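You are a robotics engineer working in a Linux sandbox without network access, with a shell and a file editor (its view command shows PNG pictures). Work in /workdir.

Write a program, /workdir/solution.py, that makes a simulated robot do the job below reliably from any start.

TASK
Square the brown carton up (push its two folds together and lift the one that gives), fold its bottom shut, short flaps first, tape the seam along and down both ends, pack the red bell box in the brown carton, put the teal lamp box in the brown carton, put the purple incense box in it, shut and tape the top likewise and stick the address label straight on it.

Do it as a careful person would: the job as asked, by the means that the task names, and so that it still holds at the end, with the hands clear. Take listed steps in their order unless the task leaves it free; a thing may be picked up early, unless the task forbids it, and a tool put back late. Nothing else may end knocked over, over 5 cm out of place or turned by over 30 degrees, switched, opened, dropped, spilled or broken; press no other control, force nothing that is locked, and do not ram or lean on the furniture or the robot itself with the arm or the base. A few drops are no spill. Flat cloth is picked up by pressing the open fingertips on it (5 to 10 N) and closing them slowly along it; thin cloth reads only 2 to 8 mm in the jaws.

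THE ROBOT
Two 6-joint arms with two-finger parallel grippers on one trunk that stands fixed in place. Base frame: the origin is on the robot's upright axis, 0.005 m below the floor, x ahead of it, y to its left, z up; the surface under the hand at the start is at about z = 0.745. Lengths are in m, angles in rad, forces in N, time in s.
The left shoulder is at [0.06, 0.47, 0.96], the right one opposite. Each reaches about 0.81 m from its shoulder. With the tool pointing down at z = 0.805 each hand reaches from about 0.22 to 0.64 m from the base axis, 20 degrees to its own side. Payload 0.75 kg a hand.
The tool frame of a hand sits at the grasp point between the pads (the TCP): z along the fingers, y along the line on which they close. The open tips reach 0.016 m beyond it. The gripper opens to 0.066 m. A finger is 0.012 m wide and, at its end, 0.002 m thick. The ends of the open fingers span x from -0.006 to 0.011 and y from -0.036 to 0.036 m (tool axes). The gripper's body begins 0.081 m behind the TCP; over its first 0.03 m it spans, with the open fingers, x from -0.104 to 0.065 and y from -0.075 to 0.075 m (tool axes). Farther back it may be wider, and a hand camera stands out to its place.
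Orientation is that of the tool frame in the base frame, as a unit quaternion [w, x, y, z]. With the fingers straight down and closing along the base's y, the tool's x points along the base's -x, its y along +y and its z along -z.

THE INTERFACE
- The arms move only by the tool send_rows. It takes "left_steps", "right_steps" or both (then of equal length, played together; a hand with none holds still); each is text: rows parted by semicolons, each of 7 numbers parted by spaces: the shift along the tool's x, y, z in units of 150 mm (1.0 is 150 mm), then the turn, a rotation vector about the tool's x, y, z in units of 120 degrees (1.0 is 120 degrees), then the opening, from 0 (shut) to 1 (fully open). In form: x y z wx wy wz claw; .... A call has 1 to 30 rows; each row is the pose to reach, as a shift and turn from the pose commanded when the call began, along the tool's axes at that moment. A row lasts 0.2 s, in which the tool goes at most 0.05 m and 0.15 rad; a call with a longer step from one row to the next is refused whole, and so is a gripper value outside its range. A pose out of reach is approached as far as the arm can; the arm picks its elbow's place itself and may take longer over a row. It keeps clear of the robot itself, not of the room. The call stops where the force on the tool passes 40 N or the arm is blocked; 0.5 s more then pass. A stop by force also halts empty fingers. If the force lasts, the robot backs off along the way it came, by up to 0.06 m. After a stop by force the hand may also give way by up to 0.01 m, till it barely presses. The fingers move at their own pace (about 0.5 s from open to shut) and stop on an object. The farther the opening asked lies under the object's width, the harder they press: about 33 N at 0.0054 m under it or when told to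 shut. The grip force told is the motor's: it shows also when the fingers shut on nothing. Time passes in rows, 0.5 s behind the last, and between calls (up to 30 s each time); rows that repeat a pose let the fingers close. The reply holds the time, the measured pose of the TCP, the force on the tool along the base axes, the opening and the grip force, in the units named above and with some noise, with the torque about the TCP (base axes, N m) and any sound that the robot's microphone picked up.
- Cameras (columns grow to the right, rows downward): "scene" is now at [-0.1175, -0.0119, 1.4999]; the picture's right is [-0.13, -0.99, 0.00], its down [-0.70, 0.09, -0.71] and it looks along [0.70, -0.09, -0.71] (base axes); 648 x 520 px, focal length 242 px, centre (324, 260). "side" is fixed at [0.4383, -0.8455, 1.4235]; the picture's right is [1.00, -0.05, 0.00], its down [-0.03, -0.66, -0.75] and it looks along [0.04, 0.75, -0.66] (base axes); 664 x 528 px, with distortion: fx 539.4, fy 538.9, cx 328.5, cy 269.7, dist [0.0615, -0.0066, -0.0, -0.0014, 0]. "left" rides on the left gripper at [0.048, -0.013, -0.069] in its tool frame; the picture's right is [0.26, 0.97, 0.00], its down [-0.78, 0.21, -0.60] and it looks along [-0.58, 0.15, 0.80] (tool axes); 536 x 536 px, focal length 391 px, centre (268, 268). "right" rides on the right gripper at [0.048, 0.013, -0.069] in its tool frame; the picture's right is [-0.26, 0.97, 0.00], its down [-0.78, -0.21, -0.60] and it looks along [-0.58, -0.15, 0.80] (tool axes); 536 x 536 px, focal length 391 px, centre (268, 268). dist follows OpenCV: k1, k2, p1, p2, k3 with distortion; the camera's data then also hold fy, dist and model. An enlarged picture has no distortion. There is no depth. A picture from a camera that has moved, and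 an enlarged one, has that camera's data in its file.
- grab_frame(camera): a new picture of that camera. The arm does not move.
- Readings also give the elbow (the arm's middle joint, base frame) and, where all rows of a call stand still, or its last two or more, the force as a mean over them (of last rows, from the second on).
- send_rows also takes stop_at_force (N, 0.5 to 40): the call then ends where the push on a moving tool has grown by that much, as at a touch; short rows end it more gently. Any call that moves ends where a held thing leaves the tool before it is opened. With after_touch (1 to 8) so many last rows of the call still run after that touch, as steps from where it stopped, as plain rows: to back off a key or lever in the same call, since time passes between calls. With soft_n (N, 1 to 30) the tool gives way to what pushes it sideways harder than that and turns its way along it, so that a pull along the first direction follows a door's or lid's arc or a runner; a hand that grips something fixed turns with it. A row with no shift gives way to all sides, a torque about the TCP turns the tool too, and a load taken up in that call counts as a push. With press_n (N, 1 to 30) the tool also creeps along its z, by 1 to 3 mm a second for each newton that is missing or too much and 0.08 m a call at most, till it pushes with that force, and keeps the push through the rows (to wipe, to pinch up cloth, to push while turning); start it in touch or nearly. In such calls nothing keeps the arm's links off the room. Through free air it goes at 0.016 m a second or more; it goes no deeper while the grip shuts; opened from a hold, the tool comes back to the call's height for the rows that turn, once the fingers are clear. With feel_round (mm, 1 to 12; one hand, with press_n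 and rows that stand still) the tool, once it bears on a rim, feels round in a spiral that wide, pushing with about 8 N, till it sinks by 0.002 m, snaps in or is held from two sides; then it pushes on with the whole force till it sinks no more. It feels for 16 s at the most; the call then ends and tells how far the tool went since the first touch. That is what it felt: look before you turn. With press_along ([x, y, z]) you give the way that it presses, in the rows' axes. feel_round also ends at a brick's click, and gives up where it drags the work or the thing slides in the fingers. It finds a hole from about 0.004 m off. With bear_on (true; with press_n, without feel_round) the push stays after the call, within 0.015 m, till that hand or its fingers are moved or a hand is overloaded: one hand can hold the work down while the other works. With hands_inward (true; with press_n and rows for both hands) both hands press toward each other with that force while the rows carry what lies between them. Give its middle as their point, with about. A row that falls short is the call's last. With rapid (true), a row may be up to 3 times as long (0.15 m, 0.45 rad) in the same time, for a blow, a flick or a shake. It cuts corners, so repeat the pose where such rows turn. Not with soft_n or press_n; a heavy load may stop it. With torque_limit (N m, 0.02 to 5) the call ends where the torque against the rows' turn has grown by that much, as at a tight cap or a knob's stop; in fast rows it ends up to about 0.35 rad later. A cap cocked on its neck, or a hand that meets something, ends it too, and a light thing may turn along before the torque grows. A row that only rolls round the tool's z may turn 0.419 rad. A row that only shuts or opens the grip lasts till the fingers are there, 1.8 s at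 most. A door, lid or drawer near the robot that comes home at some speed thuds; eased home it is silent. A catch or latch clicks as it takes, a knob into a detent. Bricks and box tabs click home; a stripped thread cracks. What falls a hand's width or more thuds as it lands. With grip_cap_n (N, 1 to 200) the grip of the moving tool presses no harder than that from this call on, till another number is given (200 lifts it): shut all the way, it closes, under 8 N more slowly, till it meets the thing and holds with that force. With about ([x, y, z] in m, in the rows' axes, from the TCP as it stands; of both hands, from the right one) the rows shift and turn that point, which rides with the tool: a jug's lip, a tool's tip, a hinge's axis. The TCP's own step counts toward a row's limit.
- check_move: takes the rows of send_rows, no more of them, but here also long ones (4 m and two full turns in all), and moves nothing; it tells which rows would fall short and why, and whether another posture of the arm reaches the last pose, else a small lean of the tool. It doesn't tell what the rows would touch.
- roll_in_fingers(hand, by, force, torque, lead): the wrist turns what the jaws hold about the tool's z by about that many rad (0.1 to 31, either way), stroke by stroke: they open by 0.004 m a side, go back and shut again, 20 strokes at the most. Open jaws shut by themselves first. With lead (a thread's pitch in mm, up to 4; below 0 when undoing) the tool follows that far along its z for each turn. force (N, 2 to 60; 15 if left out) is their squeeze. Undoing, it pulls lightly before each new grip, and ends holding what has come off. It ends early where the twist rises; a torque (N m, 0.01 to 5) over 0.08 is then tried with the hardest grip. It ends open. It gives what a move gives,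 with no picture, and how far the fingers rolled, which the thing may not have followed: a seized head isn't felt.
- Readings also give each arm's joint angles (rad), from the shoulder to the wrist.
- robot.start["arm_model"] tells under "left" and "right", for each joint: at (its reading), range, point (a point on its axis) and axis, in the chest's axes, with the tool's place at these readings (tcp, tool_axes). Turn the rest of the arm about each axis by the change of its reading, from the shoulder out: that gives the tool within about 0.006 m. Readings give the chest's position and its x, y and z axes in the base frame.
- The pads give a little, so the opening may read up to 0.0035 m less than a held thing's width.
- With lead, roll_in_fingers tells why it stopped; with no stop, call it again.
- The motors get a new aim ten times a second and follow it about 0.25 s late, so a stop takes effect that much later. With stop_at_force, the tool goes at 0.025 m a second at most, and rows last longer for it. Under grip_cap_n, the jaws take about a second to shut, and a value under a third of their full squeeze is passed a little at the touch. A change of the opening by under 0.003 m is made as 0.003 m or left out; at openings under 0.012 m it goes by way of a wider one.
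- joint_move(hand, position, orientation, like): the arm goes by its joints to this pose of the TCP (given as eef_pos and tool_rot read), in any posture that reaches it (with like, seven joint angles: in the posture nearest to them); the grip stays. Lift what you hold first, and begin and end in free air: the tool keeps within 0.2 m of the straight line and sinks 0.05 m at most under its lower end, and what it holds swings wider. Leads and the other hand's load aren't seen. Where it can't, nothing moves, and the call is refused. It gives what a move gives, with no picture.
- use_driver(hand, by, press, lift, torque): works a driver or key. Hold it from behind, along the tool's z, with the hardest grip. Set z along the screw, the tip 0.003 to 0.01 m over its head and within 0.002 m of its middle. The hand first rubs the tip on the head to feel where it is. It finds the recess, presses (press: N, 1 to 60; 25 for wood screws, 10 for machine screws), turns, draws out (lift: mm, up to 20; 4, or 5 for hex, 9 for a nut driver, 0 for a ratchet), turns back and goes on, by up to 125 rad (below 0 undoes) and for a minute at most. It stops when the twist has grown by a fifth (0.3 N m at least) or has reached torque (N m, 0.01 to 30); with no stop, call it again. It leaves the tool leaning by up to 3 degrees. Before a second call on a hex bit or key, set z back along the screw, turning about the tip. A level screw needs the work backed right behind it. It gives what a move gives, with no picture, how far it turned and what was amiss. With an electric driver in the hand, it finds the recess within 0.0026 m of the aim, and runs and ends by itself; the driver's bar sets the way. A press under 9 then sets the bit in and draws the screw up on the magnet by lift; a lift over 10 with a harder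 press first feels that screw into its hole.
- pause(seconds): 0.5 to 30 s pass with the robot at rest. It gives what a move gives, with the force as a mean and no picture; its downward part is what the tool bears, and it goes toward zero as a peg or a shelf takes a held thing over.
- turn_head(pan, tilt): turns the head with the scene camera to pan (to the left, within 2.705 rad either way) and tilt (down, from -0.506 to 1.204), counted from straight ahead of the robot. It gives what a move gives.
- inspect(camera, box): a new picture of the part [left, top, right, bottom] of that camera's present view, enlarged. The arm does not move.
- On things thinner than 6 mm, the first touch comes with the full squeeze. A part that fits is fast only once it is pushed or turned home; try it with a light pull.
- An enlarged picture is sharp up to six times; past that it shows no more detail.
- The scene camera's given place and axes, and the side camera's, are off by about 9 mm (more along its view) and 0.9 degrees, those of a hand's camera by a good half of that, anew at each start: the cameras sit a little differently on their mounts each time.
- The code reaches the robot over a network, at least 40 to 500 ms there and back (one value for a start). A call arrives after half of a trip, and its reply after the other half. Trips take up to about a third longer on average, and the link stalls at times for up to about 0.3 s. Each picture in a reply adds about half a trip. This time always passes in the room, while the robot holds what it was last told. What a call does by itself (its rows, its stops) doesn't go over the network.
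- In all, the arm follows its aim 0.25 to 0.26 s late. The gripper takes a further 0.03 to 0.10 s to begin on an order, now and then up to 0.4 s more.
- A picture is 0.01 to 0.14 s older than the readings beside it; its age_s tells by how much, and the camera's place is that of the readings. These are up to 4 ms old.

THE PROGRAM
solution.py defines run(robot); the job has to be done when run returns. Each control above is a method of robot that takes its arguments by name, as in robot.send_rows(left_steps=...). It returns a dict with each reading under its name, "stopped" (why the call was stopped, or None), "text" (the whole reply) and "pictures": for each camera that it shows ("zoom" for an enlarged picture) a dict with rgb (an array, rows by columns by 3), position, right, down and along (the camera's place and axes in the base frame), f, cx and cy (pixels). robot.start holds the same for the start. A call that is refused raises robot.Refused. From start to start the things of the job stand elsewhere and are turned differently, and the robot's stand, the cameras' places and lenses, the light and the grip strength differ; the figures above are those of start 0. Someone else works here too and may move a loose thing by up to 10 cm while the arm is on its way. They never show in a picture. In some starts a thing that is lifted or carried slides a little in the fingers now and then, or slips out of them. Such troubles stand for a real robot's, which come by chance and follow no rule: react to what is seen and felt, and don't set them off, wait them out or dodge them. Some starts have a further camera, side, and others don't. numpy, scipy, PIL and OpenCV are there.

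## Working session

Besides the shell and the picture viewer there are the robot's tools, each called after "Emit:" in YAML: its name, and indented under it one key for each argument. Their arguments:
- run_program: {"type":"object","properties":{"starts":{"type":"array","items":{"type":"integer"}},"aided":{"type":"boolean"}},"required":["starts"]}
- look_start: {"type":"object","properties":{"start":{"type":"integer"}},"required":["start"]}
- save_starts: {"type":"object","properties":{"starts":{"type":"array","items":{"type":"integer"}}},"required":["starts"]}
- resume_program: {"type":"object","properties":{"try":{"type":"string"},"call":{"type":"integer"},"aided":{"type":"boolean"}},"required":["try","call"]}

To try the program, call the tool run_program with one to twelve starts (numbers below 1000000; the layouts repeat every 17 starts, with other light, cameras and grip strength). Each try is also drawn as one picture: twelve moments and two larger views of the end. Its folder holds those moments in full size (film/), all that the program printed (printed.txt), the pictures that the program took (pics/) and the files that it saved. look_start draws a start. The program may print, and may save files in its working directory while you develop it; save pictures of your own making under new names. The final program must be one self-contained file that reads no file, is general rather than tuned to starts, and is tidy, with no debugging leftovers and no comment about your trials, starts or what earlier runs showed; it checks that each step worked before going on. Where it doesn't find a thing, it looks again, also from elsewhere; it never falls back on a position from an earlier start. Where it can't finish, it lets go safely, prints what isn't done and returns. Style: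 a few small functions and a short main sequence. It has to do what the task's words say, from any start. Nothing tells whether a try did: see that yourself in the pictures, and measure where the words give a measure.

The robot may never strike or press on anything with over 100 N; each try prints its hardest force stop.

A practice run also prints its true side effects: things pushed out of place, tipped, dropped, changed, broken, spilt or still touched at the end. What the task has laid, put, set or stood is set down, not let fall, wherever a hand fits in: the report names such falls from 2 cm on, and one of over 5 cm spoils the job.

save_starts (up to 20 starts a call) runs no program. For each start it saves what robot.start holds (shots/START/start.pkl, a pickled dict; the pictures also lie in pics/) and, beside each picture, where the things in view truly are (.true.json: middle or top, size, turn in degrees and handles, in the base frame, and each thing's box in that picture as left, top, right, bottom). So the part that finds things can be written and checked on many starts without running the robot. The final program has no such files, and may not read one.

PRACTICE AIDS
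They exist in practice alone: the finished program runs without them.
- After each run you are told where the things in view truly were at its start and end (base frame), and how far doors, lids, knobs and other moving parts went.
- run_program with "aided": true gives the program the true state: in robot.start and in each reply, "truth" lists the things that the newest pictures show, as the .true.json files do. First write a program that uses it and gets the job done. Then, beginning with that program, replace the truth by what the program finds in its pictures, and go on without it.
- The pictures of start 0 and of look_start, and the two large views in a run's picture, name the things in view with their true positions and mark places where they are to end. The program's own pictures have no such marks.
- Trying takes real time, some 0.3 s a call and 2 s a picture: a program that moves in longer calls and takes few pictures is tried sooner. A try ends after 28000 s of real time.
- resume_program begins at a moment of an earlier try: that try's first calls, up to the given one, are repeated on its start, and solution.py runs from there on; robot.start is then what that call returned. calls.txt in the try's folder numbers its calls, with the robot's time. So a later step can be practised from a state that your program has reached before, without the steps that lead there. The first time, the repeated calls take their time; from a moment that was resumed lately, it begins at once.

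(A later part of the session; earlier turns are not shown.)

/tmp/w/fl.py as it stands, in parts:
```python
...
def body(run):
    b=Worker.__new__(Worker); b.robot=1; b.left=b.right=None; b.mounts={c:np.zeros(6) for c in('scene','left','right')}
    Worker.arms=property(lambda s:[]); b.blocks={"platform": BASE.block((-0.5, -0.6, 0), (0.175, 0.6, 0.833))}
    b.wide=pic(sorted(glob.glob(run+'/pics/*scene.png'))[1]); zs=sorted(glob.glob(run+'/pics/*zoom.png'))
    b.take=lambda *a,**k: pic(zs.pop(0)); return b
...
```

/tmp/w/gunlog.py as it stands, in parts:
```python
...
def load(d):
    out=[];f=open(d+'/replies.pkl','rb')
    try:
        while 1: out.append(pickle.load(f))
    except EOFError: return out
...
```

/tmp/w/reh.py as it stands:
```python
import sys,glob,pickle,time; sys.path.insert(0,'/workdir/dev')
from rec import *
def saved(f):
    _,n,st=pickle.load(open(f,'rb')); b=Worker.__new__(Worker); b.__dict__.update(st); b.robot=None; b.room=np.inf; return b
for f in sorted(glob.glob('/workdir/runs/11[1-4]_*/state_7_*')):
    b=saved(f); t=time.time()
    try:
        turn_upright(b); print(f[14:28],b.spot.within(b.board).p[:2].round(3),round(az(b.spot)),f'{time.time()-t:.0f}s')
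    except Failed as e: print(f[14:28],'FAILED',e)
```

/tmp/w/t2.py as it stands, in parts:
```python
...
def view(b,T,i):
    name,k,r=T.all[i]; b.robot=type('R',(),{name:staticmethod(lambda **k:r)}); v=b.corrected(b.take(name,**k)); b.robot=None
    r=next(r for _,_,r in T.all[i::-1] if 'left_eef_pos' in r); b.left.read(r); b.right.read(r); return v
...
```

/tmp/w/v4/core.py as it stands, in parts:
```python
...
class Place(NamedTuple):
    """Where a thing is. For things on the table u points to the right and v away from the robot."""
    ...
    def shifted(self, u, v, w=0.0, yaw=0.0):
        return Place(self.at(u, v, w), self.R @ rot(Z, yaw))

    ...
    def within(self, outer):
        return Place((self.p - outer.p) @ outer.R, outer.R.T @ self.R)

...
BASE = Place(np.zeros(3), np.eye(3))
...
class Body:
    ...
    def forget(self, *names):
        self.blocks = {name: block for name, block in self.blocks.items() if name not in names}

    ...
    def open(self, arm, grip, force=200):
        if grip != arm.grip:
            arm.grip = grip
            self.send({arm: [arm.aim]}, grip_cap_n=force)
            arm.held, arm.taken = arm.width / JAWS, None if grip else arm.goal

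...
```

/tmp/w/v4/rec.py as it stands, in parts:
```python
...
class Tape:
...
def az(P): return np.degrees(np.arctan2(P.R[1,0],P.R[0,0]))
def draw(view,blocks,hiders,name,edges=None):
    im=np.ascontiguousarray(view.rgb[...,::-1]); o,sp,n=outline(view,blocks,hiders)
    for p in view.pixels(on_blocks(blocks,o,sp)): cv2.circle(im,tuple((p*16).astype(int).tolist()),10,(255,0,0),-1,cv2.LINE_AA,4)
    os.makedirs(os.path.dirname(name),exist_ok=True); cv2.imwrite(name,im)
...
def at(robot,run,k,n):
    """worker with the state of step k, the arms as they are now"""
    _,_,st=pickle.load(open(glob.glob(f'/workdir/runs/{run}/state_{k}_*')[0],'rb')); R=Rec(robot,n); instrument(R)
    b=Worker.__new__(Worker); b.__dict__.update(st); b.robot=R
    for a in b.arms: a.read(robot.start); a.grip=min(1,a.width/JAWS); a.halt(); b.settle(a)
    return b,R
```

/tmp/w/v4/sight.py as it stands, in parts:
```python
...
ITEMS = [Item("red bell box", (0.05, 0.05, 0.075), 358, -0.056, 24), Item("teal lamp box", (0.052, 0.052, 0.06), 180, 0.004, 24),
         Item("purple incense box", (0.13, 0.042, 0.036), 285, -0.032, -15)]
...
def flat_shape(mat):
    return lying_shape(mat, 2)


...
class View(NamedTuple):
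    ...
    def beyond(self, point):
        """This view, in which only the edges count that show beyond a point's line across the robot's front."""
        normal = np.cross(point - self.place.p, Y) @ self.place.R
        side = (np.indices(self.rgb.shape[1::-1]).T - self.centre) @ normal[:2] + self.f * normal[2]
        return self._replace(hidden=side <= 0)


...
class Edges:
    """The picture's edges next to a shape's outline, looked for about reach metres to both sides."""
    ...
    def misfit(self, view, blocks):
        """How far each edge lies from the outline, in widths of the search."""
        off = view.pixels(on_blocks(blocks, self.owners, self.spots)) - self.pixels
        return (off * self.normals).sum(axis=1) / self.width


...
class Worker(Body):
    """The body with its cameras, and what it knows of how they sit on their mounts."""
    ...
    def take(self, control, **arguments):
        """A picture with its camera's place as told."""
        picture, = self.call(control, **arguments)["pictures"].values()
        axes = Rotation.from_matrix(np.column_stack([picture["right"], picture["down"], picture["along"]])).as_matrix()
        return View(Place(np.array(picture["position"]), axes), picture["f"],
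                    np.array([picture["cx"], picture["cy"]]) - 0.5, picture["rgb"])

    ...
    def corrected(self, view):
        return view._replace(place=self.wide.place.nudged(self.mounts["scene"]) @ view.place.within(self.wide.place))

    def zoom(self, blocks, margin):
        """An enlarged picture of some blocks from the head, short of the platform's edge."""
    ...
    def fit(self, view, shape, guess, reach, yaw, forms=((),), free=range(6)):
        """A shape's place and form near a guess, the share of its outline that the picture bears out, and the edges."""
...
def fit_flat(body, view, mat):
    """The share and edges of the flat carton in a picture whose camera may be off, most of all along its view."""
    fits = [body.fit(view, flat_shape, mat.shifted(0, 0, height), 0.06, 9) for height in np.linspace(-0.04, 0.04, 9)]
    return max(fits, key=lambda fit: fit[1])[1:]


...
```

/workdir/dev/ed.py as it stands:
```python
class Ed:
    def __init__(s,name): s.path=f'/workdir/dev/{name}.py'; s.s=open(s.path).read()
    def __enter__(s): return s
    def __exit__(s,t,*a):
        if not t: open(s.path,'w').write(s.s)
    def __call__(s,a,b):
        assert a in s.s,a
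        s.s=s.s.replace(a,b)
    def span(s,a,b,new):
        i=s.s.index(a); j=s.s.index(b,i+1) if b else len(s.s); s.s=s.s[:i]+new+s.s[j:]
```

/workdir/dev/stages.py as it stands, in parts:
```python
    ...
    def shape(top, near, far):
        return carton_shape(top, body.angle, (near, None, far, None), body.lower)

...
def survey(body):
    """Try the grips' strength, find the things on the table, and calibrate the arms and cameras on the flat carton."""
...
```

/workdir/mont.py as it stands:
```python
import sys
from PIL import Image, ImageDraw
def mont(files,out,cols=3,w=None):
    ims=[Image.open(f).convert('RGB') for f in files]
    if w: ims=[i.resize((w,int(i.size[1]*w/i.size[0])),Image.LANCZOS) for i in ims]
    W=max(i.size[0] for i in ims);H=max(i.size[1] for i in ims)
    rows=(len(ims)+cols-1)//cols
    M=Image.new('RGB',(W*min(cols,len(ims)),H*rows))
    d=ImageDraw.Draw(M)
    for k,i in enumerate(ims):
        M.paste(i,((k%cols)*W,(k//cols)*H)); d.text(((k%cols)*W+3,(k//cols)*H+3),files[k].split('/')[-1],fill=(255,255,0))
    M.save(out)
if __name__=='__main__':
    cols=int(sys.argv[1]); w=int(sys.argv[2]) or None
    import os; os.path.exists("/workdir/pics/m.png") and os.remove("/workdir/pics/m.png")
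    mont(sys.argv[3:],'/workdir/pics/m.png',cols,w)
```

```bash
cd /workdir && (timeout 1500 python3 -u /tmp/w/reh.py > /tmp/w/new.txt 2>&1 &) ; grep gauge runs/127_*/log.txt runs/114_*/log.txt; ls runs/127_start131/p | head -40 | tr '\n' ' '; sed -n 1,400p dev/sight.py
```

```text
runs/127_start129/log.txt:   gauge [-1.1 -1.8  1. ] -0.06 [-4.  1. -0.] [ 1. -0.  0.]
runs/127_start131/log.txt:   gauge [-2.9  0.7  0.9] 0.11 [-3. -4. -1.] [3. 1. 1.]
runs/114_start101/log.txt:   gauge [ 1.1 -1.5 -0.8] -0.06 [-3.  0. -1.] [ 2. -1.  1.]
runs/114_start58/log.txt:   gauge [ 1.4 -1.2  0.3] -0.31 [-2.  1. -1.] [2. 0. 1.]
runs/114_start78/log.txt:   gauge [ 0.1 -3.8  0.4] 0.03 [-2.  1.  0.] [ 2. -2. -1.]
runs/114_start87/log.txt:   gauge [-0.1  1.9  1.8] -0.29 [ 4. -2.  0.] [-1. -0. -0.]
runs/114_start88/log.txt:   gauge [ 2.1 -2.8  0. ] -0.02 [-2. -3. -0.] [-1. -0.  0.]
runs/114_start89/log.txt:   gauge [1.7 1.3 1.8] -0.06 [1. 2. 0.] [ 2. -0. -1.]
runs/114_start90/log.txt:   gauge [1.9 2.9 0.2] 0.14 [-1. -2. -0.] [ 1. -1.  0.]
runs/114_start91/log.txt:   gauge [ 2.3 -5.7 -0.7] -0.44 [-1.  5. -0.] [-5. -5.  0.]
runs/114_start92/log.txt:   gauge [ 1.9 -3.  -0.4] -0.23 [-4.  2.  0.] [ 3. -3. -0.]
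runs/114_start94/log.txt:   gauge [ 0.5 -3.3  1.4] -0.48 [ 2.  2. -0.] [-3.  0.  0.]
015.png 016.png 017.png 018.png 019.png 026.png 097.png 098.png 099.png 100.png 101.png 109.png 114.png 131.png 133.png 146.png 163.png 183.png 184.png 206.png 213.png 218.png 224.png 229.png 247.png 261.png 262.png 263.png 269.png 274.png 281.png 286.png 292.png 295.png 313.png 327.png 328.png 329.png 334.png 335.png from core import *

# ---------------------------------------------------------------- shapes of the things, as lists of blocks

# The carton: half its inner length and width, half a wall's height, a flap's length, the card.
LONG, WIDE, HALF, FLAP, CARD = 0.12, 0.085, 0.0507, 0.086, 0.0035
END, SIDE = LONG + CARD / 2, WIDE + CARD / 2
OPEN, SHUT, FOLDED = (0,) * 4, (90,) * 4, (90, None, 90, None)
# The order board's thickness, and the label's place on it.
BOARD, LABEL = 0.012, (0, -0.096, 0.087)
# In the gun's axes (from the middle of its handle: toward the roller, toward the roll, up as it lies).
ROLL, ROLLER, ROLLER_RADIUS = np.array([0.131, 0.0255, 0]), np.array([0.234, -0.033, 0]), 0.0125


class Item(NamedTuple):
    """A box to pack: its size and hue, its place along the carton and the hand's lean there."""
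    name: str
    size: tuple
    hue: float
    slot: float
    lean: float


ITEMS = [Item("red bell box", (0.05, 0.05, 0.075), 358, -0.056, 24), Item("teal lamp box", (0.052, 0.052, 0.06), 180, 0.004, 24),
         Item("purple incense box", (0.13, 0.042, 0.036), 285, -0.032, -15)]


def standing(place, length, width, height):
    return place.block((-length / 2, -width / 2, 0), (length / 2, width / 2, height))


def ring(place, radius):
    return [place.turned(Z, angle).block((-0.004, radius, 0), (0.004, radius, 0)) for angle in range(0, 360, 20)]


def carton_shape(top, angle=90, upper=OPEN, lower=OPEN):
    """top is the middle of the opening, angle that of the near left corner. Flaps count near, right, far, left."""
    blocks, slant = [], WIDE * rot(Z, angle) @ X
    for k, (middle, heading) in enumerate([(-slant, 0), (LONG * X, angle), (slant, 180), (-LONG * X, 180 + angle)]):
        wall = top.shifted(*middle[:2], -HALF, heading).shifted(0, -CARD / 2)
        half, hinge = (WIDE, HALF - 0.004) if k % 2 else (LONG, HALF)
        blocks.append(wall.block((-half, -CARD / 2, -hinge), (half, CARD / 2, hinge)))
        for end, fold in ((1, upper[k]), (-1, lower[k])):
            if fold is not None:
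                flap = wall.shifted(0, 0, end * hinge).turned(X, end * (90 - fold))
                blocks.append(flap.block((0.003 - half, 0, -CARD / 2), (half - 0.003, FLAP + 0.001 * fold / 90, CARD / 2)))
    return blocks


def mouth(mat, angle):
    """The near opening of the carton that lies on its side. mat is the table under the lowest wall's middle."""
    rise = WIDE * rot(Y, -angle) @ X
    return mat.shifted(rise[0], -HALF, CARD + rise[2]).turned(X, 90)


def lying_shape(mat, angle, lower=OPEN):
    return carton_shape(mouth(mat, angle), angle, OPEN, lower)


def flat_shape(mat):
    return lying_shape(mat, 2)


def item_shape(item, place, height):
    """An item that stands on the side which makes it most nearly this high."""
    height, *others = sorted(item.size, key=lambda side: abs(side - height))
    return [standing(place, max(others), min(others), height)]


def label_shape(label):
    return [standing(label, 0.076, 0.114, 0)]


def feeder_shape(label):
    return [*label_shape(label), standing(label.shifted(0, 0.026, -0.075), 0.118, 0.116, 0.074)]


def board_shape(board):
    return [standing(board, 0.2, 0.32, BOARD), *feeder_shape(board.shifted(*LABEL))]


def gun_shape(gun):
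    face = gun.shifted(*ROLL + 0.024 * Z)
    return [gun.block((-0.058, -0.01, -0.015), (0.058, 0.01, 0.015)), *ring(face, 0.0542), *ring(face, 0.0382),
            *ring(gun.shifted(*ROLLER + 0.027 * Z), ROLLER_RADIUS)]


# ---------------------------------------------------------------- sight

class View(NamedTuple):
    """A picture with its camera (axes right, down, along), and masks for the pixels that matter and that are hidden."""
    place: Place
    f: float
    centre: np.ndarray
    rgb: np.ndarray
    heed: np.ndarray = np.float32(1)
    hidden: np.ndarray = np.False_

    def pixels(self, points):
        seen = (points - self.place.p) @ self.place.R
        return self.centre + self.f * seen[..., :2] / np.maximum(seen[..., 2:], 0.01)

    def scale(self, point):
        """Pixels to a metre at a point."""
        return self.f / max((point - self.place.p) @ self.place.R[:, 2], 0.05)

    def slopes(self, blur):
        """The colours' change from pixel to pixel, across and down, as a share of the brightness there."""
        soft = cv2.GaussianBlur(self.rgb.astype(np.float32), (0, 0), blur)
        light = cv2.GaussianBlur(soft.sum(axis=2), (0, 0), 20)[..., None] + 40
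        return [(self.heed * ~self.hidden)[..., None] * slope / light for slope in np.gradient(soft, axis=(1, 0))]

    def only(self, hue):
        """This view without fine light print, in which only the edges of what has this hue count."""
        plain = cv2.morphologyEx(self.rgb, cv2.MORPH_OPEN, np.ones((7, 7)))
        hsv = cv2.cvtColor(cv2.blur(plain, (3, 3)).astype(np.float32), cv2.COLOR_RGB2HSV)
        mask = (np.abs((hsv[..., 0] - hue + 180) % 360 - 180) < (14 if hue > 340 else 40)) & (hsv[..., 1] > 0.35)
        mask = cv2.medianBlur((mask & (hsv[..., 2] > 20)).astype(np.float32), 5)
        return self._replace(rgb=plain, heed=cv2.dilate(mask, np.ones((21, 21))))

    def beyond(self, point):
        """This view, in which only the edges count that show beyond a point's line across the robot's front."""
        normal = np.cross(point - self.place.p, Y) @ self.place.R
        side = (np.indices(self.rgb.shape[1::-1]).T - self.centre) @ normal[:2] + self.f * normal[2]
        return self._replace(hidden=side <= 0)


def outline(view, blocks, hiders):
    """Points on the blocks' edges that the camera sees, with the edges' normals in the picture and their blocks."""
    spots = []
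    for k, (_, _, half) in enumerate(blocks):
        for along, corner in itertools.product(range(3), [(0, 1, 1), (0, 1, -1), (0, -1, 1), (0, -1, -1)]):
            count = int(half[along] / 0.003)
            spots += [(k, along, *np.roll(np.r_[(2 * n + 1) / count - 1, corner[1:]], along) * half) for n in range(count)]
    spots = np.unique(spots, axis=0)
    owners, along, spots = spots[:, 0].astype(int), spots[:, 1].astype(int), spots[:, 2:]
    points = on_blocks(blocks, owners, spots)
    middles, axes, halves = map(np.array, zip(*blocks, *hiders))
    inside = np.einsum("nbi,bij->nbj", points[:, None] - middles, axes)
    toward = np.einsum("ni,bij->nbj", view.place.p - points, axes) + 1e-9
    hull = np.sign(toward) * (halves - 0.0002)
    hidden = np.maximum(((-hull - inside) / toward).max(axis=2), 0) < np.minimum(((hull - inside) / toward).min(axis=2), 1)
    joined = (np.abs(inside) < halves + 0.0002).all(axis=2)[:, :len(blocks)].sum(axis=1) > 1
    pixels = view.pixels(points)
    normals = unit(view.pixels(points + 0.001 * axes[owners, :, along]) - pixels)[:, ::-1] * [1, -1]
    shown = ~hidden.any(axis=1) & ~joined & ((pixels > 3) & (pixels < np.array(view.rgb.shape[1::-1]) - 4)).all(axis=1)
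    return owners[shown], spots[shown], normals[shown]


def on_blocks(blocks, owners, spots):
    middles, axes, _ = map(np.array, zip(*blocks))
    return middles[owners] + np.einsum("nij,nj->ni", axes[owners], spots)


class Edges:
    """The picture's edges next to a shape's outline, looked for about reach metres to both sides."""

    def __init__(self, view, blocks, hiders, reach):
        owners, spots, normals = outline(view, blocks, hiders)
        if len(spots) < 20:
            raise Failed("a thing is hidden from the camera")
        points = on_blocks(blocks, owners, spots)
        steps = np.linspace(-2.5, 2.5, 101)
        self.width = max(reach * view.scale(points.mean(axis=0)), 1.0)
        lines = view.pixels(points)[:, None] + self.width * steps[:, None] * normals[:, None]
        across, down = (cv2.remap(slope, lines.astype(np.float32), None, cv2.INTER_CUBIC)
                        for slope in view.slopes(0.8 + self.width / 10))
        strength = norm(across * normals[:, None, :1] + down * normals[:, None, 1:])
        peaks = (strength > 0.003) & (strength >= np.roll(strength, 1, 1)) & (strength >= np.roll(strength, -1, 1))
        appeal = peaks * np.sqrt(strength) * np.exp(-steps ** 2 / 2) * (np.abs(steps) < 2.4)
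        found = appeal.any(axis=1)
        self.sought, self.owners, self.spots, self.normals = len(spots), owners[found], spots[found], normals[found]
        self.pixels, self.strength = (values[found, appeal[found].argmax(axis=1)] for values in (lines, strength))

    def misfit(self, view, blocks):
        """How far each edge lies from the outline, in widths of the search."""
        off = view.pixels(on_blocks(blocks, self.owners, self.spots)) - self.pixels
        return (off * self.normals).sum(axis=1) / self.width


def search(view, shape, guess, reach, yaw, forms):
    """The place and form, on a grid round a guess, at which a shape's outline meets most edges."""
    scale = view.scale(guess.p)
    across, down = view.slopes(max(1.0, 0.0012 * scale))
    spread = np.ones((1 + 2 * round(0.0015 * scale),) * 2)
    planes = [cv2.dilate(np.tanh(norm(across * np.cos(a) + down * np.sin(a)) * scale / 30), spread) for a in np.arange(8) * np.pi / 8]
    planes = np.array([np.pad(plane + 0.45 * view.heed * view.hidden, 1) for plane in planes])
    steps = np.arange(-reach, reach + 0.002, 0.004)
    shifts = np.array([(u, v, 0) for u in steps for v in steps])
    best = (-1, guess, forms[0])
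    for form in forms:
        blocks = shape(guess, *form)
        owners, spots, normals = outline(view, blocks, [])
        some = slice(None, None, 1 + len(spots) // 250)
        points = (on_blocks(blocks, owners[some], spots[some]) - guess.p) @ guess.R
        angles = np.arctan2(normals[some, 1], normals[some, 0])
        for turned in np.linspace(-yaw, yaw, 3 + 2 * int(2.5 * yaw * norm(points).max())) if len(points) else []:
            pixels = view.pixels(guess.p + (points @ rot(Z, turned).T + shifts[:, None]) @ guess.R.T)
            columns, rows = np.clip(pixels + 1.5, 0, np.array(planes.shape[:0:-1]) - 1).astype(int).T
            scores = planes[np.round((angles - np.radians(turned)) * 8 / np.pi).astype(int)[:, None] % 8, rows, columns].mean(axis=0)
            scores *= 1 if form is forms[0] else 0.93
            if scores.max() > best[0]:
                best = scores.max(), guess.shifted(*shifts[scores.argmax()], turned), form
    return best[1:]


def refine(view, shape, place, form, hiders, free):
    """Fit a shape's place, in the free ones of its six ways, and its form to the picture's edges."""
    def changed(x):
        return place.nudged(x[:len(free)] @ np.eye(6)[list(free)]), *(form + 100 * x[len(free):])

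    x = np.zeros(len(free) + len(form))
    for reach in (0.006, 0.006, 0.003, 0.0015, 0.001) if len(free) > 3 else (0.003, 0.0015, 0.001):
        edges = Edges(view, shape(*changed(x)), hiders, reach)
        x = least_squares(lambda x: np.r_[edges.misfit(view, shape(*changed(x))), x], x, loss="cauchy", f_scale=0.5).x
    share = (np.abs(edges.misfit(view, shape(*changed(x)))) < 1) @ np.minimum(edges.strength / 0.012, 1) / edges.sought
    return changed(x), share, edges


class Worker(Body):
    """The body with its cameras, and what it knows of how they sit on their mounts."""

    def __init__(self, robot):
        super().__init__(robot)
        self.mounts = {camera: np.zeros(6) for camera in ("scene", "left", "right")}
        self.recover([])
        self.call("turn_head", pan=-0.2, tilt=0.9)
        self.wide = self.take("grab_frame", camera="scene")
        self.lenses = {arm.name: self.take("grab_frame", camera=arm.name).place.within(arm.told) for arm in self.arms}

    def take(self, control, **arguments):
        """A picture with its camera's place as told."""
        picture, = self.call(control, **arguments)["pictures"].values()
        axes = Rotation.from_matrix(np.column_stack([picture["right"], picture["down"], picture["along"]])).as_matrix()
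        return View(Place(np.array(picture["position"]), axes), picture["f"],
                    np.array([picture["cx"], picture["cy"]]) - 0.5, picture["rgb"])

    def lens(self, arm, q):
        """Where a hand's camera truly is at these readings of the joints."""
        return Place(*arm.chain(q + arm.offsets)[:2]) @ self.lenses[arm.name].nudged(self.mounts[arm.name])

    def corrected(self, view):
        return view._replace(place=self.wide.place.nudged(self.mounts["scene"]) @ view.place.within(self.wide.place))

    def zoom(self, blocks, margin):
        """An enlarged picture of some blocks from the head, short of the platform's edge."""
        corners = [middle + axes @ ((half + margin) * signs) for middle, axes, half in blocks
                   for signs in itertools.product((-1, 1), repeat=3)]
        pixels, size = self.wide.pixels(np.array(corners)), np.array(self.wide.rgb.shape[1::-1])
        half = size / 2 * np.clip((np.ptp(pixels, axis=0) / size).max(), 0.15, 1)
        middle = np.clip((pixels.min(axis=0) + pixels.max(axis=0)) / 2, half, size - half)
        view = self.take("inspect", camera="scene", box=np.r_[middle - half, middle + half].astype(int).tolist())
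        return self.corrected(view).beyond(BASE.at(0.183 if self.mounts["scene"].any() else 0.197, 0, 0.833))

    def peek(self, arm, blocks, _):
        """A picture from the camera of a free hand, which goes over the blocks for it."""
        before = arm.target
        self.check(arm.grip > 0 and not arm.push.any(), f"the {arm.name} hand is not free")
        for q in self.viewpoints(arm, blocks[0][0], 1):
            self.swing(arm, q)
        view = self.take("grab_frame", camera=arm.name)._replace(place=self.lens(arm, arm.q))
        self.swing(arm, before)
        return view

    def viewpoints(self, arm, target, count):
        """Joint angles, far apart from each other, at which a hand's camera looks at a point."""
        chance, hand, found = np.random.default_rng(1), BASE.within(self.lenses[arm.name]), []
        for _ in range(500):
            sight = rot(Z, chance.uniform(0, 360)) @ rot(X, chance.uniform(0, 45)) @ -Z
            p, R = Place(target - chance.uniform(0.33, 0.44) * sight, frame(sight, X)).turned(Z, chance.uniform(0, 360)) @ hand
            q = arm.posture([Way(p, R, 1)])[None]
            if arm.room(p[None], R[None], q) > 0.02 and self.gaps(arm, q) > 0.06 and abs(q[0, 4]) > 0.3:
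                found.append(q[0])
        chosen, weights = [arm.target], np.array([3, 3, 3, 1, 2, 0.7])
        for _ in range(min(count, len(found))):
            chosen.append(max(found, key=lambda q: norm(weights * (chosen - q)).min()))
        return sorted(chosen[1:], key=lambda q: q[5])

    def fit(self, view, shape, guess, reach, yaw, forms=((),), free=range(6)):
        """A shape's place and form near a guess, the share of its outline that the picture bears out, and the edges."""
        balls = [ball for arm in self.arms for centres, radii in [arm.balls(arm.q[None] + arm.offsets, loaded=False)]
                 for ball in zip(centres[0], radii)]
        hiders = [block for name, block in self.blocks.items() if name in ("platform", "feeder", *ITEMS)]
        hiders += [(centre, np.eye(3), np.full(3, 0.8 * radius)) for centre, radius in balls
                   if (centre - view.place.p) @ view.place.R[:, 2] > 1.5 * radius]
        fit = refine(view, shape, *search(view, shape, guess, reach, yaw, forms), hiders, free)
        if len(free) == 3 and fit[1] < 0.85:
            with suppress(Failed):
                unmoved = refine(view, shape, guess, forms[0], hiders, free)
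                doubt = 0.1 if norm(fit[0][0].p - guess.p) > 0.025 else 0
                fit = unmoved if unmoved[1] > max(0.55, fit[1] - doubt) else fit
        return fit

    def sees(self, shape, guess, reach, yaw):
        """Whether a shape is plainly to be seen at a place."""
        return not self.robot or self.fit(self.zoom(shape(guess), reach), shape, guess, reach, yaw, free=(0, 1, 5))[1] > 0.7

    def find(self, name, shape, guess, reach, yaw, forms=((),), hue=None, free=(0, 1, 5)):
        """A thing's place and form. Where it is not near the guess, look farther round, then from the hands."""
        if not self.robot:
            return guess, *forms[0]
        blocks, fits = [block for form in forms for block in shape(guess, *form)], {0: None}
        for look, round_about, enough in [(self.zoom, (0, 0), 0.62), (self.zoom, (0.055, 30), 0.62), (self.zoom, (0.12, 30), 0.52),
                                          *[(partial(self.peek, arm), (0.12, 30), 0.52) for arm in (self.right, self.left)]]:
            reach, yaw = map(max, (reach, yaw), round_about)
            with suppress(Failed):
                view = look(blocks, 0.7 * reach)
                found, share, _ = self.fit(view.only(hue) if hue else view, shape, guess, reach, yaw, forms, free)
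                fits[share] = found
            if max(fits) > enough:
                return fits[max(fits)]
        raise Failed(f"the {name} is not to be seen")


# ---------------------------------------------------------------- calibration

def fit_flat(body, view, mat):
    """The share and edges of the flat carton in a picture whose camera may be off, most of all along its view."""
    fits = [body.fit(view, flat_shape, mat.shifted(0, 0, height), 0.06, 9) for height in np.linspace(-0.04, 0.04, 9)]
    return max(fits, key=lambda fit: fit[1])[1:]


def sightings(body, arm, mat):
    """The flat carton's edges as a hand's camera sees them from several sides."""
    for q in body.viewpoints(arm, mat.at(WIDE, 0), 9):
        body.swing(arm, q)
        view = body.take("grab_frame", camera=arm.name)
        with suppress(Failed):
            share, edges = fit_flat(body, view, mat)
            if share > 0.45:
                yield arm, arm.q, view, edges
    body.park(arm)


def calibrate(body, mat):
    """Find the arms' offsets, the cameras' mounts and the carton's place that make all its pictures agree."""
    overview = body.zoom(flat_shape(mat), 0.02)
    seen = [*sightings(body, body.right, mat), *sightings(body, body.left, mat)]
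    body.check(len(seen) >= 14, "the hands' cameras do not see the carton")
    spreads = np.array([[0.01, 0.01, 0.01, 0.05, 0.05, 0.05]] * 2 + [[0.005, 0.005, 0.001] * 2]
                       + [[0.005] * 3 + [0.006] * 3] * 2 + [[0.008] * 3 + [0.012] * 3, [1, 1, 1, 0, 0, 1]])

    def adopt(x):
        body.left.offsets, body.right.offsets, stands, *mounts, change = x.reshape(-1, 6) * spreads
        body.left.stand, body.right.stand = stands.reshape(2, 3)
        body.mounts = dict(zip(("left", "right", "scene"), mounts))
        views = [view._replace(place=body.lens(arm, q)) for arm, q, view, _ in seen]
        return views + [body.corrected(overview)], flat_shape(mat.nudged(change))

    def misfits(x):
        views, blocks = adopt(x)
        return np.concatenate([found.misfit(view, blocks) for found, view in zip(edges, views)])

    x, edges = np.zeros(spreads.size), [found for *_, found in seen + [fit_flat(body, overview, mat)]]
    for slack, reach in [(20, None), (3, None), (0.5, 0.002), (0.5, 0.001), (0.5, None)]:
        x = least_squares(lambda x: np.r_[slack * np.arctan(misfits(x) / slack), 2 * x], x, ftol=1e-4).x
        views, blocks = adopt(x)
        edges = [Edges(view, blocks, [], reach) for view in views] if reach else edges
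    body.check(np.median(np.abs(misfits(x))) < 0.6 and np.abs(x).max() < 5, "the cameras disagree about the carton")
    for arm in body.arms:
        arm.halt()
        body.settle(arm)
    return mat.nudged(x[-6:] * spreads[-1])
```

```bash
cd /workdir && d=runs/127_start131/p; python3 mont.py 2 640 $d/017.png $d/026.png $d/109.png $d/097.png; cat /tmp/w/new.txt; head -30 runs/127_start131/log.txt | cut -c1-160
```

```text
== 0 survey call 6 t=4
[15] teal lamp box [0.77] moved[ 29 -29] -7 0.06 err[-26  -4] 2 
[16] order board [0.72] moved[-3 10] -2  
[26] flat carton [0.49, 0.49, 0.49, 0.61] moved[41  5] 11 err[-21 -13] 3 0 
   gauge [-2.9  0.7  0.9] 0.11 [-3. -4. -1.] [3. 1. 1.]
[97] order board [0.78] moved[-5  2] -0  
[98] red bell box [0.98] moved[-49 -37] 0 0.075 err[-13   0] -0 
[99] teal lamp box [0.98] moved[ 50 -37] 0 0.06 err[-12   0] -0 
[100] purple incense box [1.0] moved[ 0 48] -0 0.036 err[-13   0] -0 
[101] tape gun [0.79] moved[ 21 -29] 9 err[-9 -1] 1 
== 1 square call 102 t=415
   chose push_open [0.08, 23, 15] room 13 cpu 0
[109] lying carton [0.8] moved[  0 -10] 0 1.7 err[-10   0] 1 0 lw=2
[114] lying carton [0.81] moved[0 0] 0 1.8 err[-10   0] 1 0 lw=2
[131] lying carton [0.75] moved[26  6] 0 71.7 err[-9  0] -0 0 lw=72
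== 2 set_square call 132 t=517
   chose work_at (array([ 0.27, -0.07]), 31, 'az', -68) room 11 cpu 9
[133] lying carton [0.75] moved[0 0] 0 71.6 err[-9  1] -0 0 lw=72
   chose stand_up [0, 14] room 11 cpu 0
[146] standing carton [0.72] moved[ 11 -11] -0 80.7 err[-9  0  1] 1 90 lw=81
[163] standing carton [0.69] moved[ 1 -8] -0 89.8 err[-7 -1  1] -0 90 lw=90
== 3 fold_flaps call 164 t=630
[184] standing carton [0.61, 0.64] moved[-1  1] -1 88.5 err[-6  0  1] -1 90 lbf=104 lw=88 rbf=102
   chose <lambda> 40 room 15 cpu 0
== 4 tape call 205 t=770
[206] standing carton [0.77] moved[-2 -9] -0 39.0 45.9 err[-10   0   1] 1 90 bbf=46 fbf=40 lbf=88 lw=89 rbf=91
[213] standing carton [0.7] moved[ 0 25] -2 39.4 45.9 err[-9 -2  1] -1 90 bbf=47 fbf=41 lbf=89 lw=88 rbf=91
[218] standing carton [0.69] moved[-2 -8] 1 42.1 46.0 err[-10  -1   1] 0 90 bbf=47 fbf=41 lbf=89 lw=88 rbf=91
[224] standing carton [0.67] moved[-6 11] -2 90.8 err[-11   0   1] 1 90 bbf=46 fbf=90 lbf=90 lw=88 rbf=91
   chose <lambda> 0 room 20 cpu 0
```

View /workdir/pics/m.png

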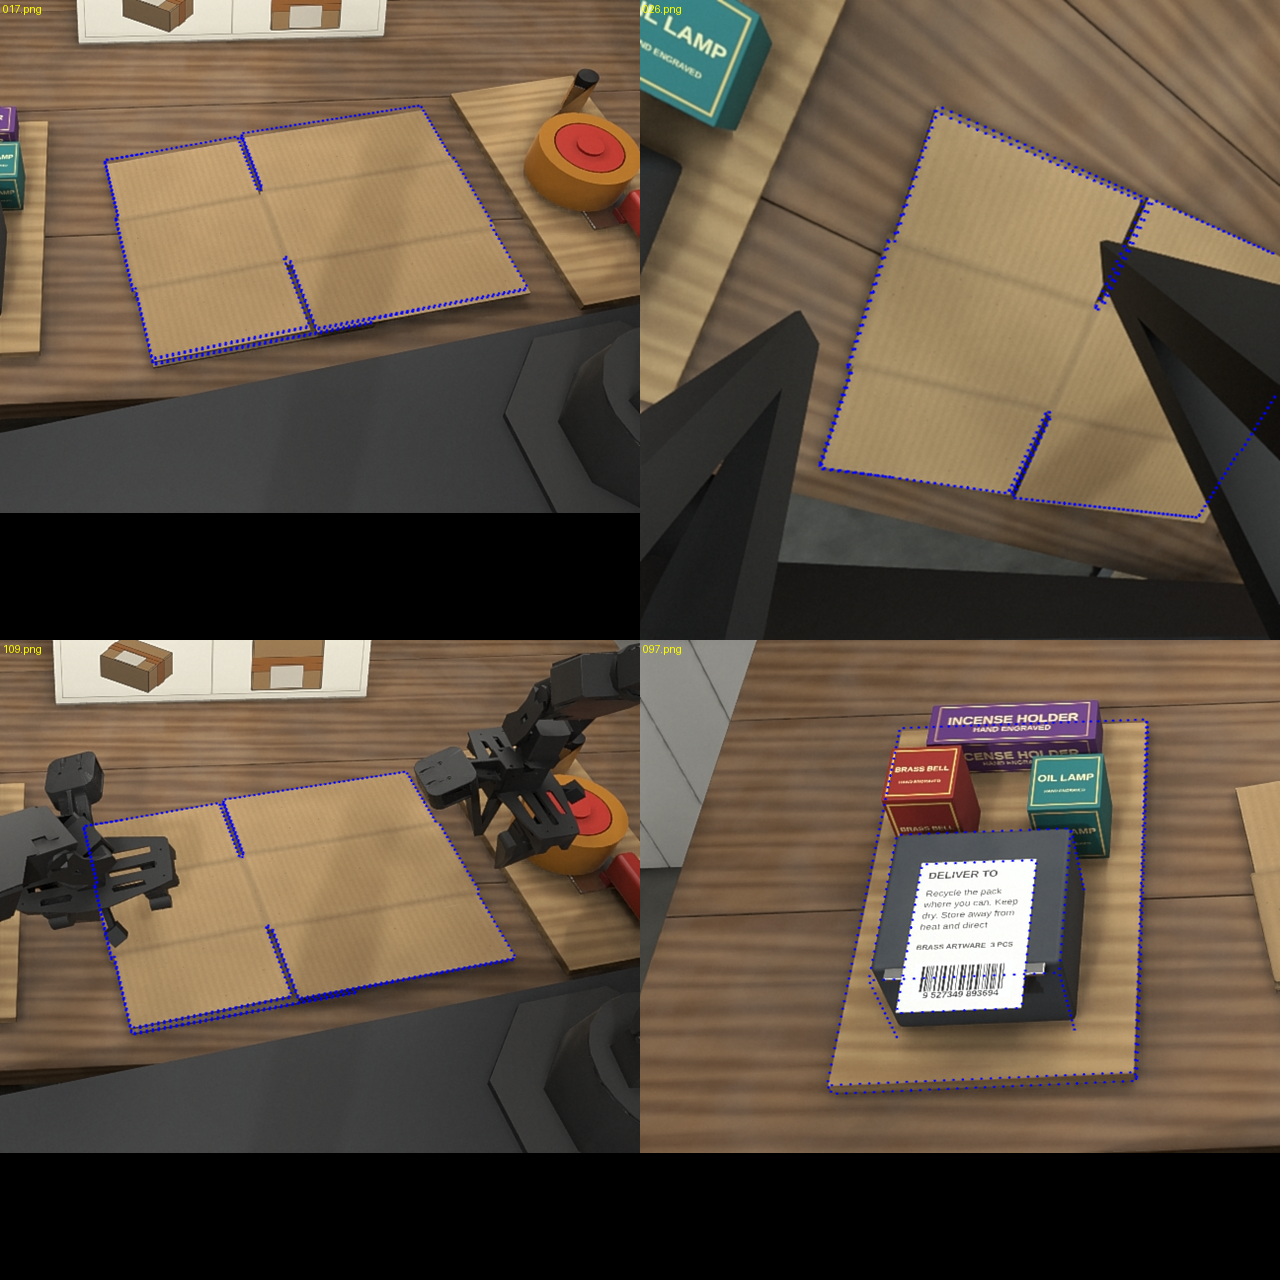

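```bash
cd /workdir && cat /tmp/w/new.txt; ps aux | grep reh | head -5; cat > /tmp/w/ov.py <<'E'
import sys,glob,pickle,time; sys.path.insert(0,'/workdir/dev')
from rec import *
T=Tape(sys.argv[1]); b=Worker(T)
class Stop(Exception): pass
def cal(body,mat):
    v=body.zoom(flat_shape(mat),0.02); pickle.dump((v,mat,{a:x for a,x in body.__dict__.items() if a!='robot'}),open('/tmp/w/ov.pkl','wb'))
    for h in np.linspace(-0.04,0.04,9):
        f=body.fit(v,flat_shape,mat.shifted(0,0,h),0.06,9); print(round(h,2),f[0][0].p,round(f[1],2))
        im=v.rgb.copy(); im[v.hidden]=im[v.hidden]*0.6
        draw(v._replace(rgb=im),flat_shape(f[0][0]),[],f'/tmp/w/o/{round(100*h)+4}.png')
    raise Stop
stages.calibrate=cal
try: survey(b)
except Stop: pass
E
timeout 500 python3 -u /tmp/w/ov.py 127_start131; python3 mont.py 2 640 /tmp/w/o/{2,4,5,6}.png
```

```text
agent    25008  0.0  0.0   7696  3296 ?        S    01:34   0:00 timeout 1500 python3 -u /tmp/w/reh.py
agent    25055  0.0  0.0   4320  2676 ?        S    01:34   0:00 grep reh
-0.04 [ 0.3878 -0.2244  0.7165] 0.45
-0.03 [ 0.3757 -0.2226  0.7356] 0.54
-0.02 [ 0.3758 -0.2226  0.7355] 0.53
-0.01 [ 0.3758 -0.2226  0.7355] 0.54
0.0 [ 0.3758 -0.2226  0.7355] 0.54
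0.01 [ 0.3753 -0.2224  0.7365] 0.52
0.02 [ 0.3663 -0.2206  0.7505] 0.48
0.03 [ 0.3629 -0.2201  0.7557] 0.46
0.04 [ 0.3221 -0.2152  0.797 ] 0.47
```

View /workdir/pics/m.png

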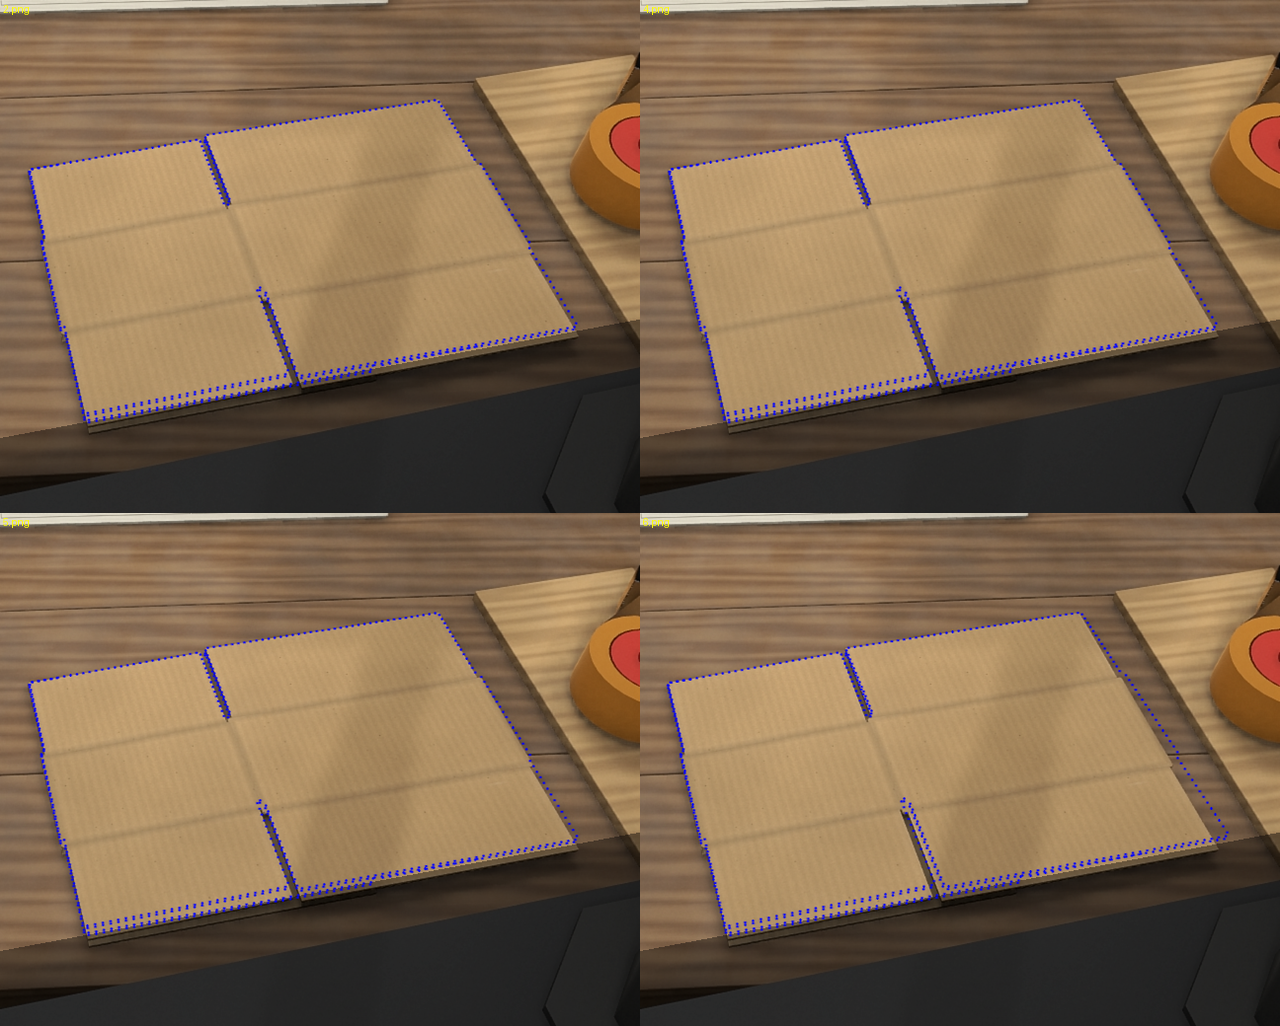

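```bash
cd /workdir && cat /tmp/w/new.txt; ls -la runs/*/replies.pkl | awk '{print $5/1e6, $9}' | tail -30; for f in runs/*/replies.pkl; do d=$(dirname $f); ls $d/state_0_* >/dev/null 2>&1 && echo -n "${d#runs/} "; done; df -h /workdir | tail -1; free -g | head -2
```

```text
111_start77/st [ 0.27  -0.065] -68 27s
111_start84/st [ 0.27 -0.04] -60 35s
51.7586 runs/108_start74/replies.pkl
83.5494 runs/109_start6/replies.pkl
83.5338 runs/109_start60/replies.pkl
81.4037 runs/109_start61/replies.pkl
85.6331 runs/109_start65/replies.pkl
54.11 runs/109_start67/replies.pkl
81.4288 runs/109_start72/replies.pkl
89.5176 runs/111_start77/replies.pkl
50.0884 runs/111_start78/replies.pkl
81.4392 runs/111_start84/replies.pkl
81.4048 runs/114_start101/replies.pkl
82.524 runs/114_start58/replies.pkl
85.3637 runs/114_start78/replies.pkl
81.4157 runs/114_start87/replies.pkl
81.4205 runs/114_start88/replies.pkl
80.3239 runs/114_start89/replies.pkl
81.3932 runs/114_start90/replies.pkl
84.5193 runs/114_start91/replies.pkl
82.521 runs/114_start92/replies.pkl
81.4386 runs/114_start94/replies.pkl
46.6736 runs/116_start108/replies.pkl
47.7292 runs/116_start113/replies.pkl
15.8643 runs/119_start108/replies.pkl
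17.9769 runs/120_start113/replies.pkl
9.59643 runs/121_start108/replies.pkl
6.71041 runs/122_start113/replies.pkl
26.9231 runs/124_start78/replies.pkl
25.8858 runs/125_start87/replies.pkl
47.7234 runs/127_start129/replies.pkl
84.8809 runs/127_start131/replies.pkl
069_start1 069_start2 069_start6 070_start2 070_start3 070_start6 085_start0 085_start1 085_start12 085_start2 085_start6 085_start9 087_start22 087_start24 087_start27 087_start28 087_start29 087_start32 088_start34 088_start35 088_start36 088_start38 088_start40 088_start45 092_start35 092_start36 092_start40 092_start45 094_start35 094_start36 094_start40 094_start45 094_start46 096_start35 096_start37 096_start39 096_start40 096_start45 096_start46 097_start35 097_start37 097_start41 097_start42 097_start43 097_start44 097_start45 099_start37 099_start41 099_start42 099_start45 099_start47 099_start48 099_start49 099_start50 103_start51 103_start52 103_start53 103_start54 103_start55 103_start56 103_start57 103_start58 103_start59 103_start60 103_start61 103_start62 107_start65 107_start67 107_start72 108_start38 108_start6 108_start65 108_start67 108_start72 108_start74 109_start6 109_start60 109_start61 109_start65 109_start67 109_start72 111_start77 111_start78 111_start84 114_start101 114_start58 114_start78 114_start87 114_start88 114_start89 114_start90 114_start91 114_start92 114_start94 116_start108 116_start113 127_start129 127_start131 /dev/vda        252G   18G   64G  22% /
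               total        used        free      shared  buff/cache   available
Mem:               3           0           3           0           0           3
```

```bash
cd /workdir && cp dev/sight.py /tmp/w/sight_v5.py && python3 - <<'E'
import sys; sys.path.insert(0,'dev')
from ed import Ed
with Ed('sight') as e:
    e("""        found = appeal.any(axis=1)
""","""        found = appeal.any(axis=1) & ~view.hides(lines).any(axis=1)
""")
    e('''and masks for the pixels that matter and that are hidden."""''','''a mask for the pixels that matter and a plane that bounds the sight."""''')
    e("""    hidden: np.ndarray = np.False_

""","""    bound: np.ndarray = Z
    hidden = property(lambda self: self.hides(np.indices(self.rgb.shape[1::-1]).T))

    def hides(self, pixels):
        return (pixels - self.centre) @ self.bound[:2] + self.f * self.bound[2] <= 0

""")
    e("""        normal = np.cross(point - self.place.p, Y) @ self.place.R
        side = (np.indices(self.rgb.shape[1::-1]).T - self.centre) @ normal[:2] + self.f * normal[2]
        return self._replace(hidden=side <= 0)
""","""        return self._replace(bound=np.cross(point - self.place.p, Y) @ self.place.R)
""")
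    e("""        return [(self.heed * ~self.hidden)[..., None] * slope / light for slope in np.gradient(soft, axis=(1, 0))]
""","""        weight = (self.heed * ~self.hidden)[..., None] / light
        return [weight * slope for slope in np.gradient(soft, axis=(1, 0))]
""")
E
cat > /tmp/w/sweep.py <<'E'
import sys,glob,pickle,time; sys.path.insert(0,sys.argv[1])
from rec import *
for run in sys.argv[2:]:
    T=Tape(run); _,n,st=pickle.load(open(glob.glob(f'/workdir/runs/{run}/state_1_*')[0],'rb')); b=Worker.__new__(Worker); b.__dict__.update(st); b.robot=None
    w=Worker(T); b.wide=w.wide; M=b.mat; b.forget('feeder',*ITEMS)
    grabs=[i for i,(n,k,r) in enumerate(T.all) if n=='grab_frame' and k['camera']=='left']; i=max(i for i,(n,k,r) in enumerate(T.all[:grabs[2]]) if n=='inspect')
    T.i=i-1; raw=w.take('inspect'); edge=BASE.at(0.183,0,0.833)
    P=b.fit(b.corrected(raw).beyond(edge),flat_shape,M,0.02,3,free=(0,1,5))[0][0]; seen=raw.place@P.within(b.corrected(raw).place)
    g=Place(seen.p,M.R); near=seen.at(0.085,-0.137); x0=near[0]+(raw.place.p[0]-near[0])*(0.833-near[2])/(raw.place.p[2]-near[2]); out=[]
    for dx in (-0.002,0.001,0.003,0.005,0.008,0.014):
        ov=raw.beyond(BASE.at(x0+dx,0,0.833)); blocks=flat_shape(M); e=fit_flat(b,ov,g)[1]; x=np.zeros(6)
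        def mis(x):
            b.mounts=dict(b.mounts,scene=x*([0.008]*3+[0.012]*3)); return e.misfit(b.corrected(ov),blocks)
        for slack,reach in [(20,None),(3,None),(0.5,0.002),(0.5,0.001),(0.5,None)]:
            x=least_squares(lambda x:np.r_[slack*np.arctan(mis(x)/slack),2*x],x,ftol=1e-4).x; mis(x)
            e=Edges(b.corrected(ov),blocks,[],reach) if reach else e
        Q=b.fit(b.corrected(raw).beyond(edge),flat_shape,M,0.02,3,free=(0,1,5))[0][0]; out.append(round(1000*(Q.p-M.p)[0],1))
    print(run,round(az(M)),round(x0,3),*out,flush=True)
E
cat /tmp/w/new.txt; pkill -f reh.py; (timeout 560 python3 /tmp/w/sweep.py /tmp/w/v4 127_start131 114_start{78,87,88,89,90,91,92} > /tmp/w/a.txt 2>&1 &  timeout 560 python3 /tmp/w/sweep.py /workdir/dev 127_start131 114_start{78,87,88,89,90,91,92} > /tmp/w/b.txt 2>&1; wait); cat /tmp/w/a.txt; echo; cat /tmp/w/b.txt
```

```text
111_start77/st [ 0.27  -0.065] -68 27s
111_start84/st [ 0.27 -0.04] -60 35s
127_start131 -90 0.187 0.0 -0.1 -0.1 -0.1 -0.8 -11.7
114_start78 -69 0.249 -0.0 -0.0 -0.0 -0.0 -0.0 0.0
114_start87 -85 0.303 0.0 0.0 0.1 0.1 0.2 -0.2
114_start88 -83 0.262 -0.0 -0.0 -0.0 -0.0 -0.0 -0.0
114_start89 -80 0.246 -0.0 -0.1 -0.1 -0.1 0.0 0.0
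114_start90 -79 0.231 -0.1 -0.1 -0.1 -0.1 -0.1 -0.1
114_start91 -94 0.244 -0.0 -0.1 -0.1 -0.1 -0.1 -0.1
114_start92 -80 0.226 -0.1 -0.1 -0.1 -0.1 -0.1 -0.3

127_start131 -90 0.187 -0.1 -0.0 0.0 -0.1 -0.4 -0.4
114_start78 -69 0.249 -0.0 -0.0 -0.0 -0.0 -0.0 0.0
114_start87 -85 0.303 -0.0 0.0 0.0 0.0 0.0 0.0
114_start88 -83 0.262 0.0 0.0 0.0 0.0 0.0 0.1
114_start89 -80 0.246 0.0 0.0 0.0 0.1 0.2 0.2
114_start90 -79 0.231 -0.0 -0.0 -0.0 -0.0 -0.0 -0.0
114_start91 -94 0.244 -0.0 -0.0 -0.0 -0.0 -0.1 0.1
114_start92 -80 0.226 -0.2 -0.2 -0.2 -0.2 -0.2 -0.3
```

```bash
cd /workdir && sed 's/(-0.002,0.001,0.003,0.005,0.008,0.014)/np.arange(0.007,0.03,0.002)/' /tmp/w/sweep.py > /tmp/w/sweep2.py; (timeout 400 python3 /tmp/w/sweep2.py /tmp/w/v4 127_start131 & timeout 400 python3 /tmp/w/sweep2.py /workdir/dev 127_start131 | sed 's/^/new /'; wait); ls runs/126_start129/pics/*.png | tail -10; python3 mont.py 3 430 $(ls runs/126_start129/pics/*.png | tail -9); grep -E "gun|chose|TIGHT" runs/127_start129/log.txt | cut -c1-140
```

```text
127_start131 -90 0.187 -0.2 -8.8 -11.8 -15.3 -15.8 -0.4 -0.4 -0.4 -0.4 -0.4 -0.4 -0.4
new 127_start131 -90 0.187 -0.1 -0.4 -0.4 -0.4 -0.4 -0.4 -0.4 -0.4 -0.4 -0.4 -0.4 -0.4
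runs/126_start129/pics/227_zoom.png
runs/126_start129/pics/233_zoom.png
runs/126_start129/pics/239_zoom.png
runs/126_start129/pics/255_zoom.png
runs/126_start129/pics/258_zoom.png
runs/126_start129/pics/275_zoom.png
runs/126_start129/pics/278_zoom.png
runs/126_start129/pics/295_zoom.png
runs/126_start129/pics/298_zoom.png
runs/126_start129/pics/336_zoom.png
[95] tape gun [0.83] moved[-6 -8] 11 err[ 1 -1] 1 
   chose push_open [0.1, 16, 0] room 13 cpu 2
   chose work_at (array([ 0.27, -0.07]), 20, 'az', -68) room 13 cpu 1
   chose stand_up [-0.025, 14] room 13 cpu 0
   chose <lambda> 45 room 12 cpu 0
   chose <lambda> 0 room 20 cpu 0
[222] tape gun [0.84] moved[0 0] -0 err[ 0 -1] 1 
[240] tape gun in the hand [0.64] moved[3 0] 3 err[1 0 0] -1 
   chose tape_right_half 0 room 31 cpu 0
   chose tape_left_end [0, -0.07, 35, 30] room 16 cpu 0
   chose lower_gun 0 room 35 cpu 0
[281] tape gun [0.83] moved[ 7 -4] 1 err[ 1 -1] 1 
```

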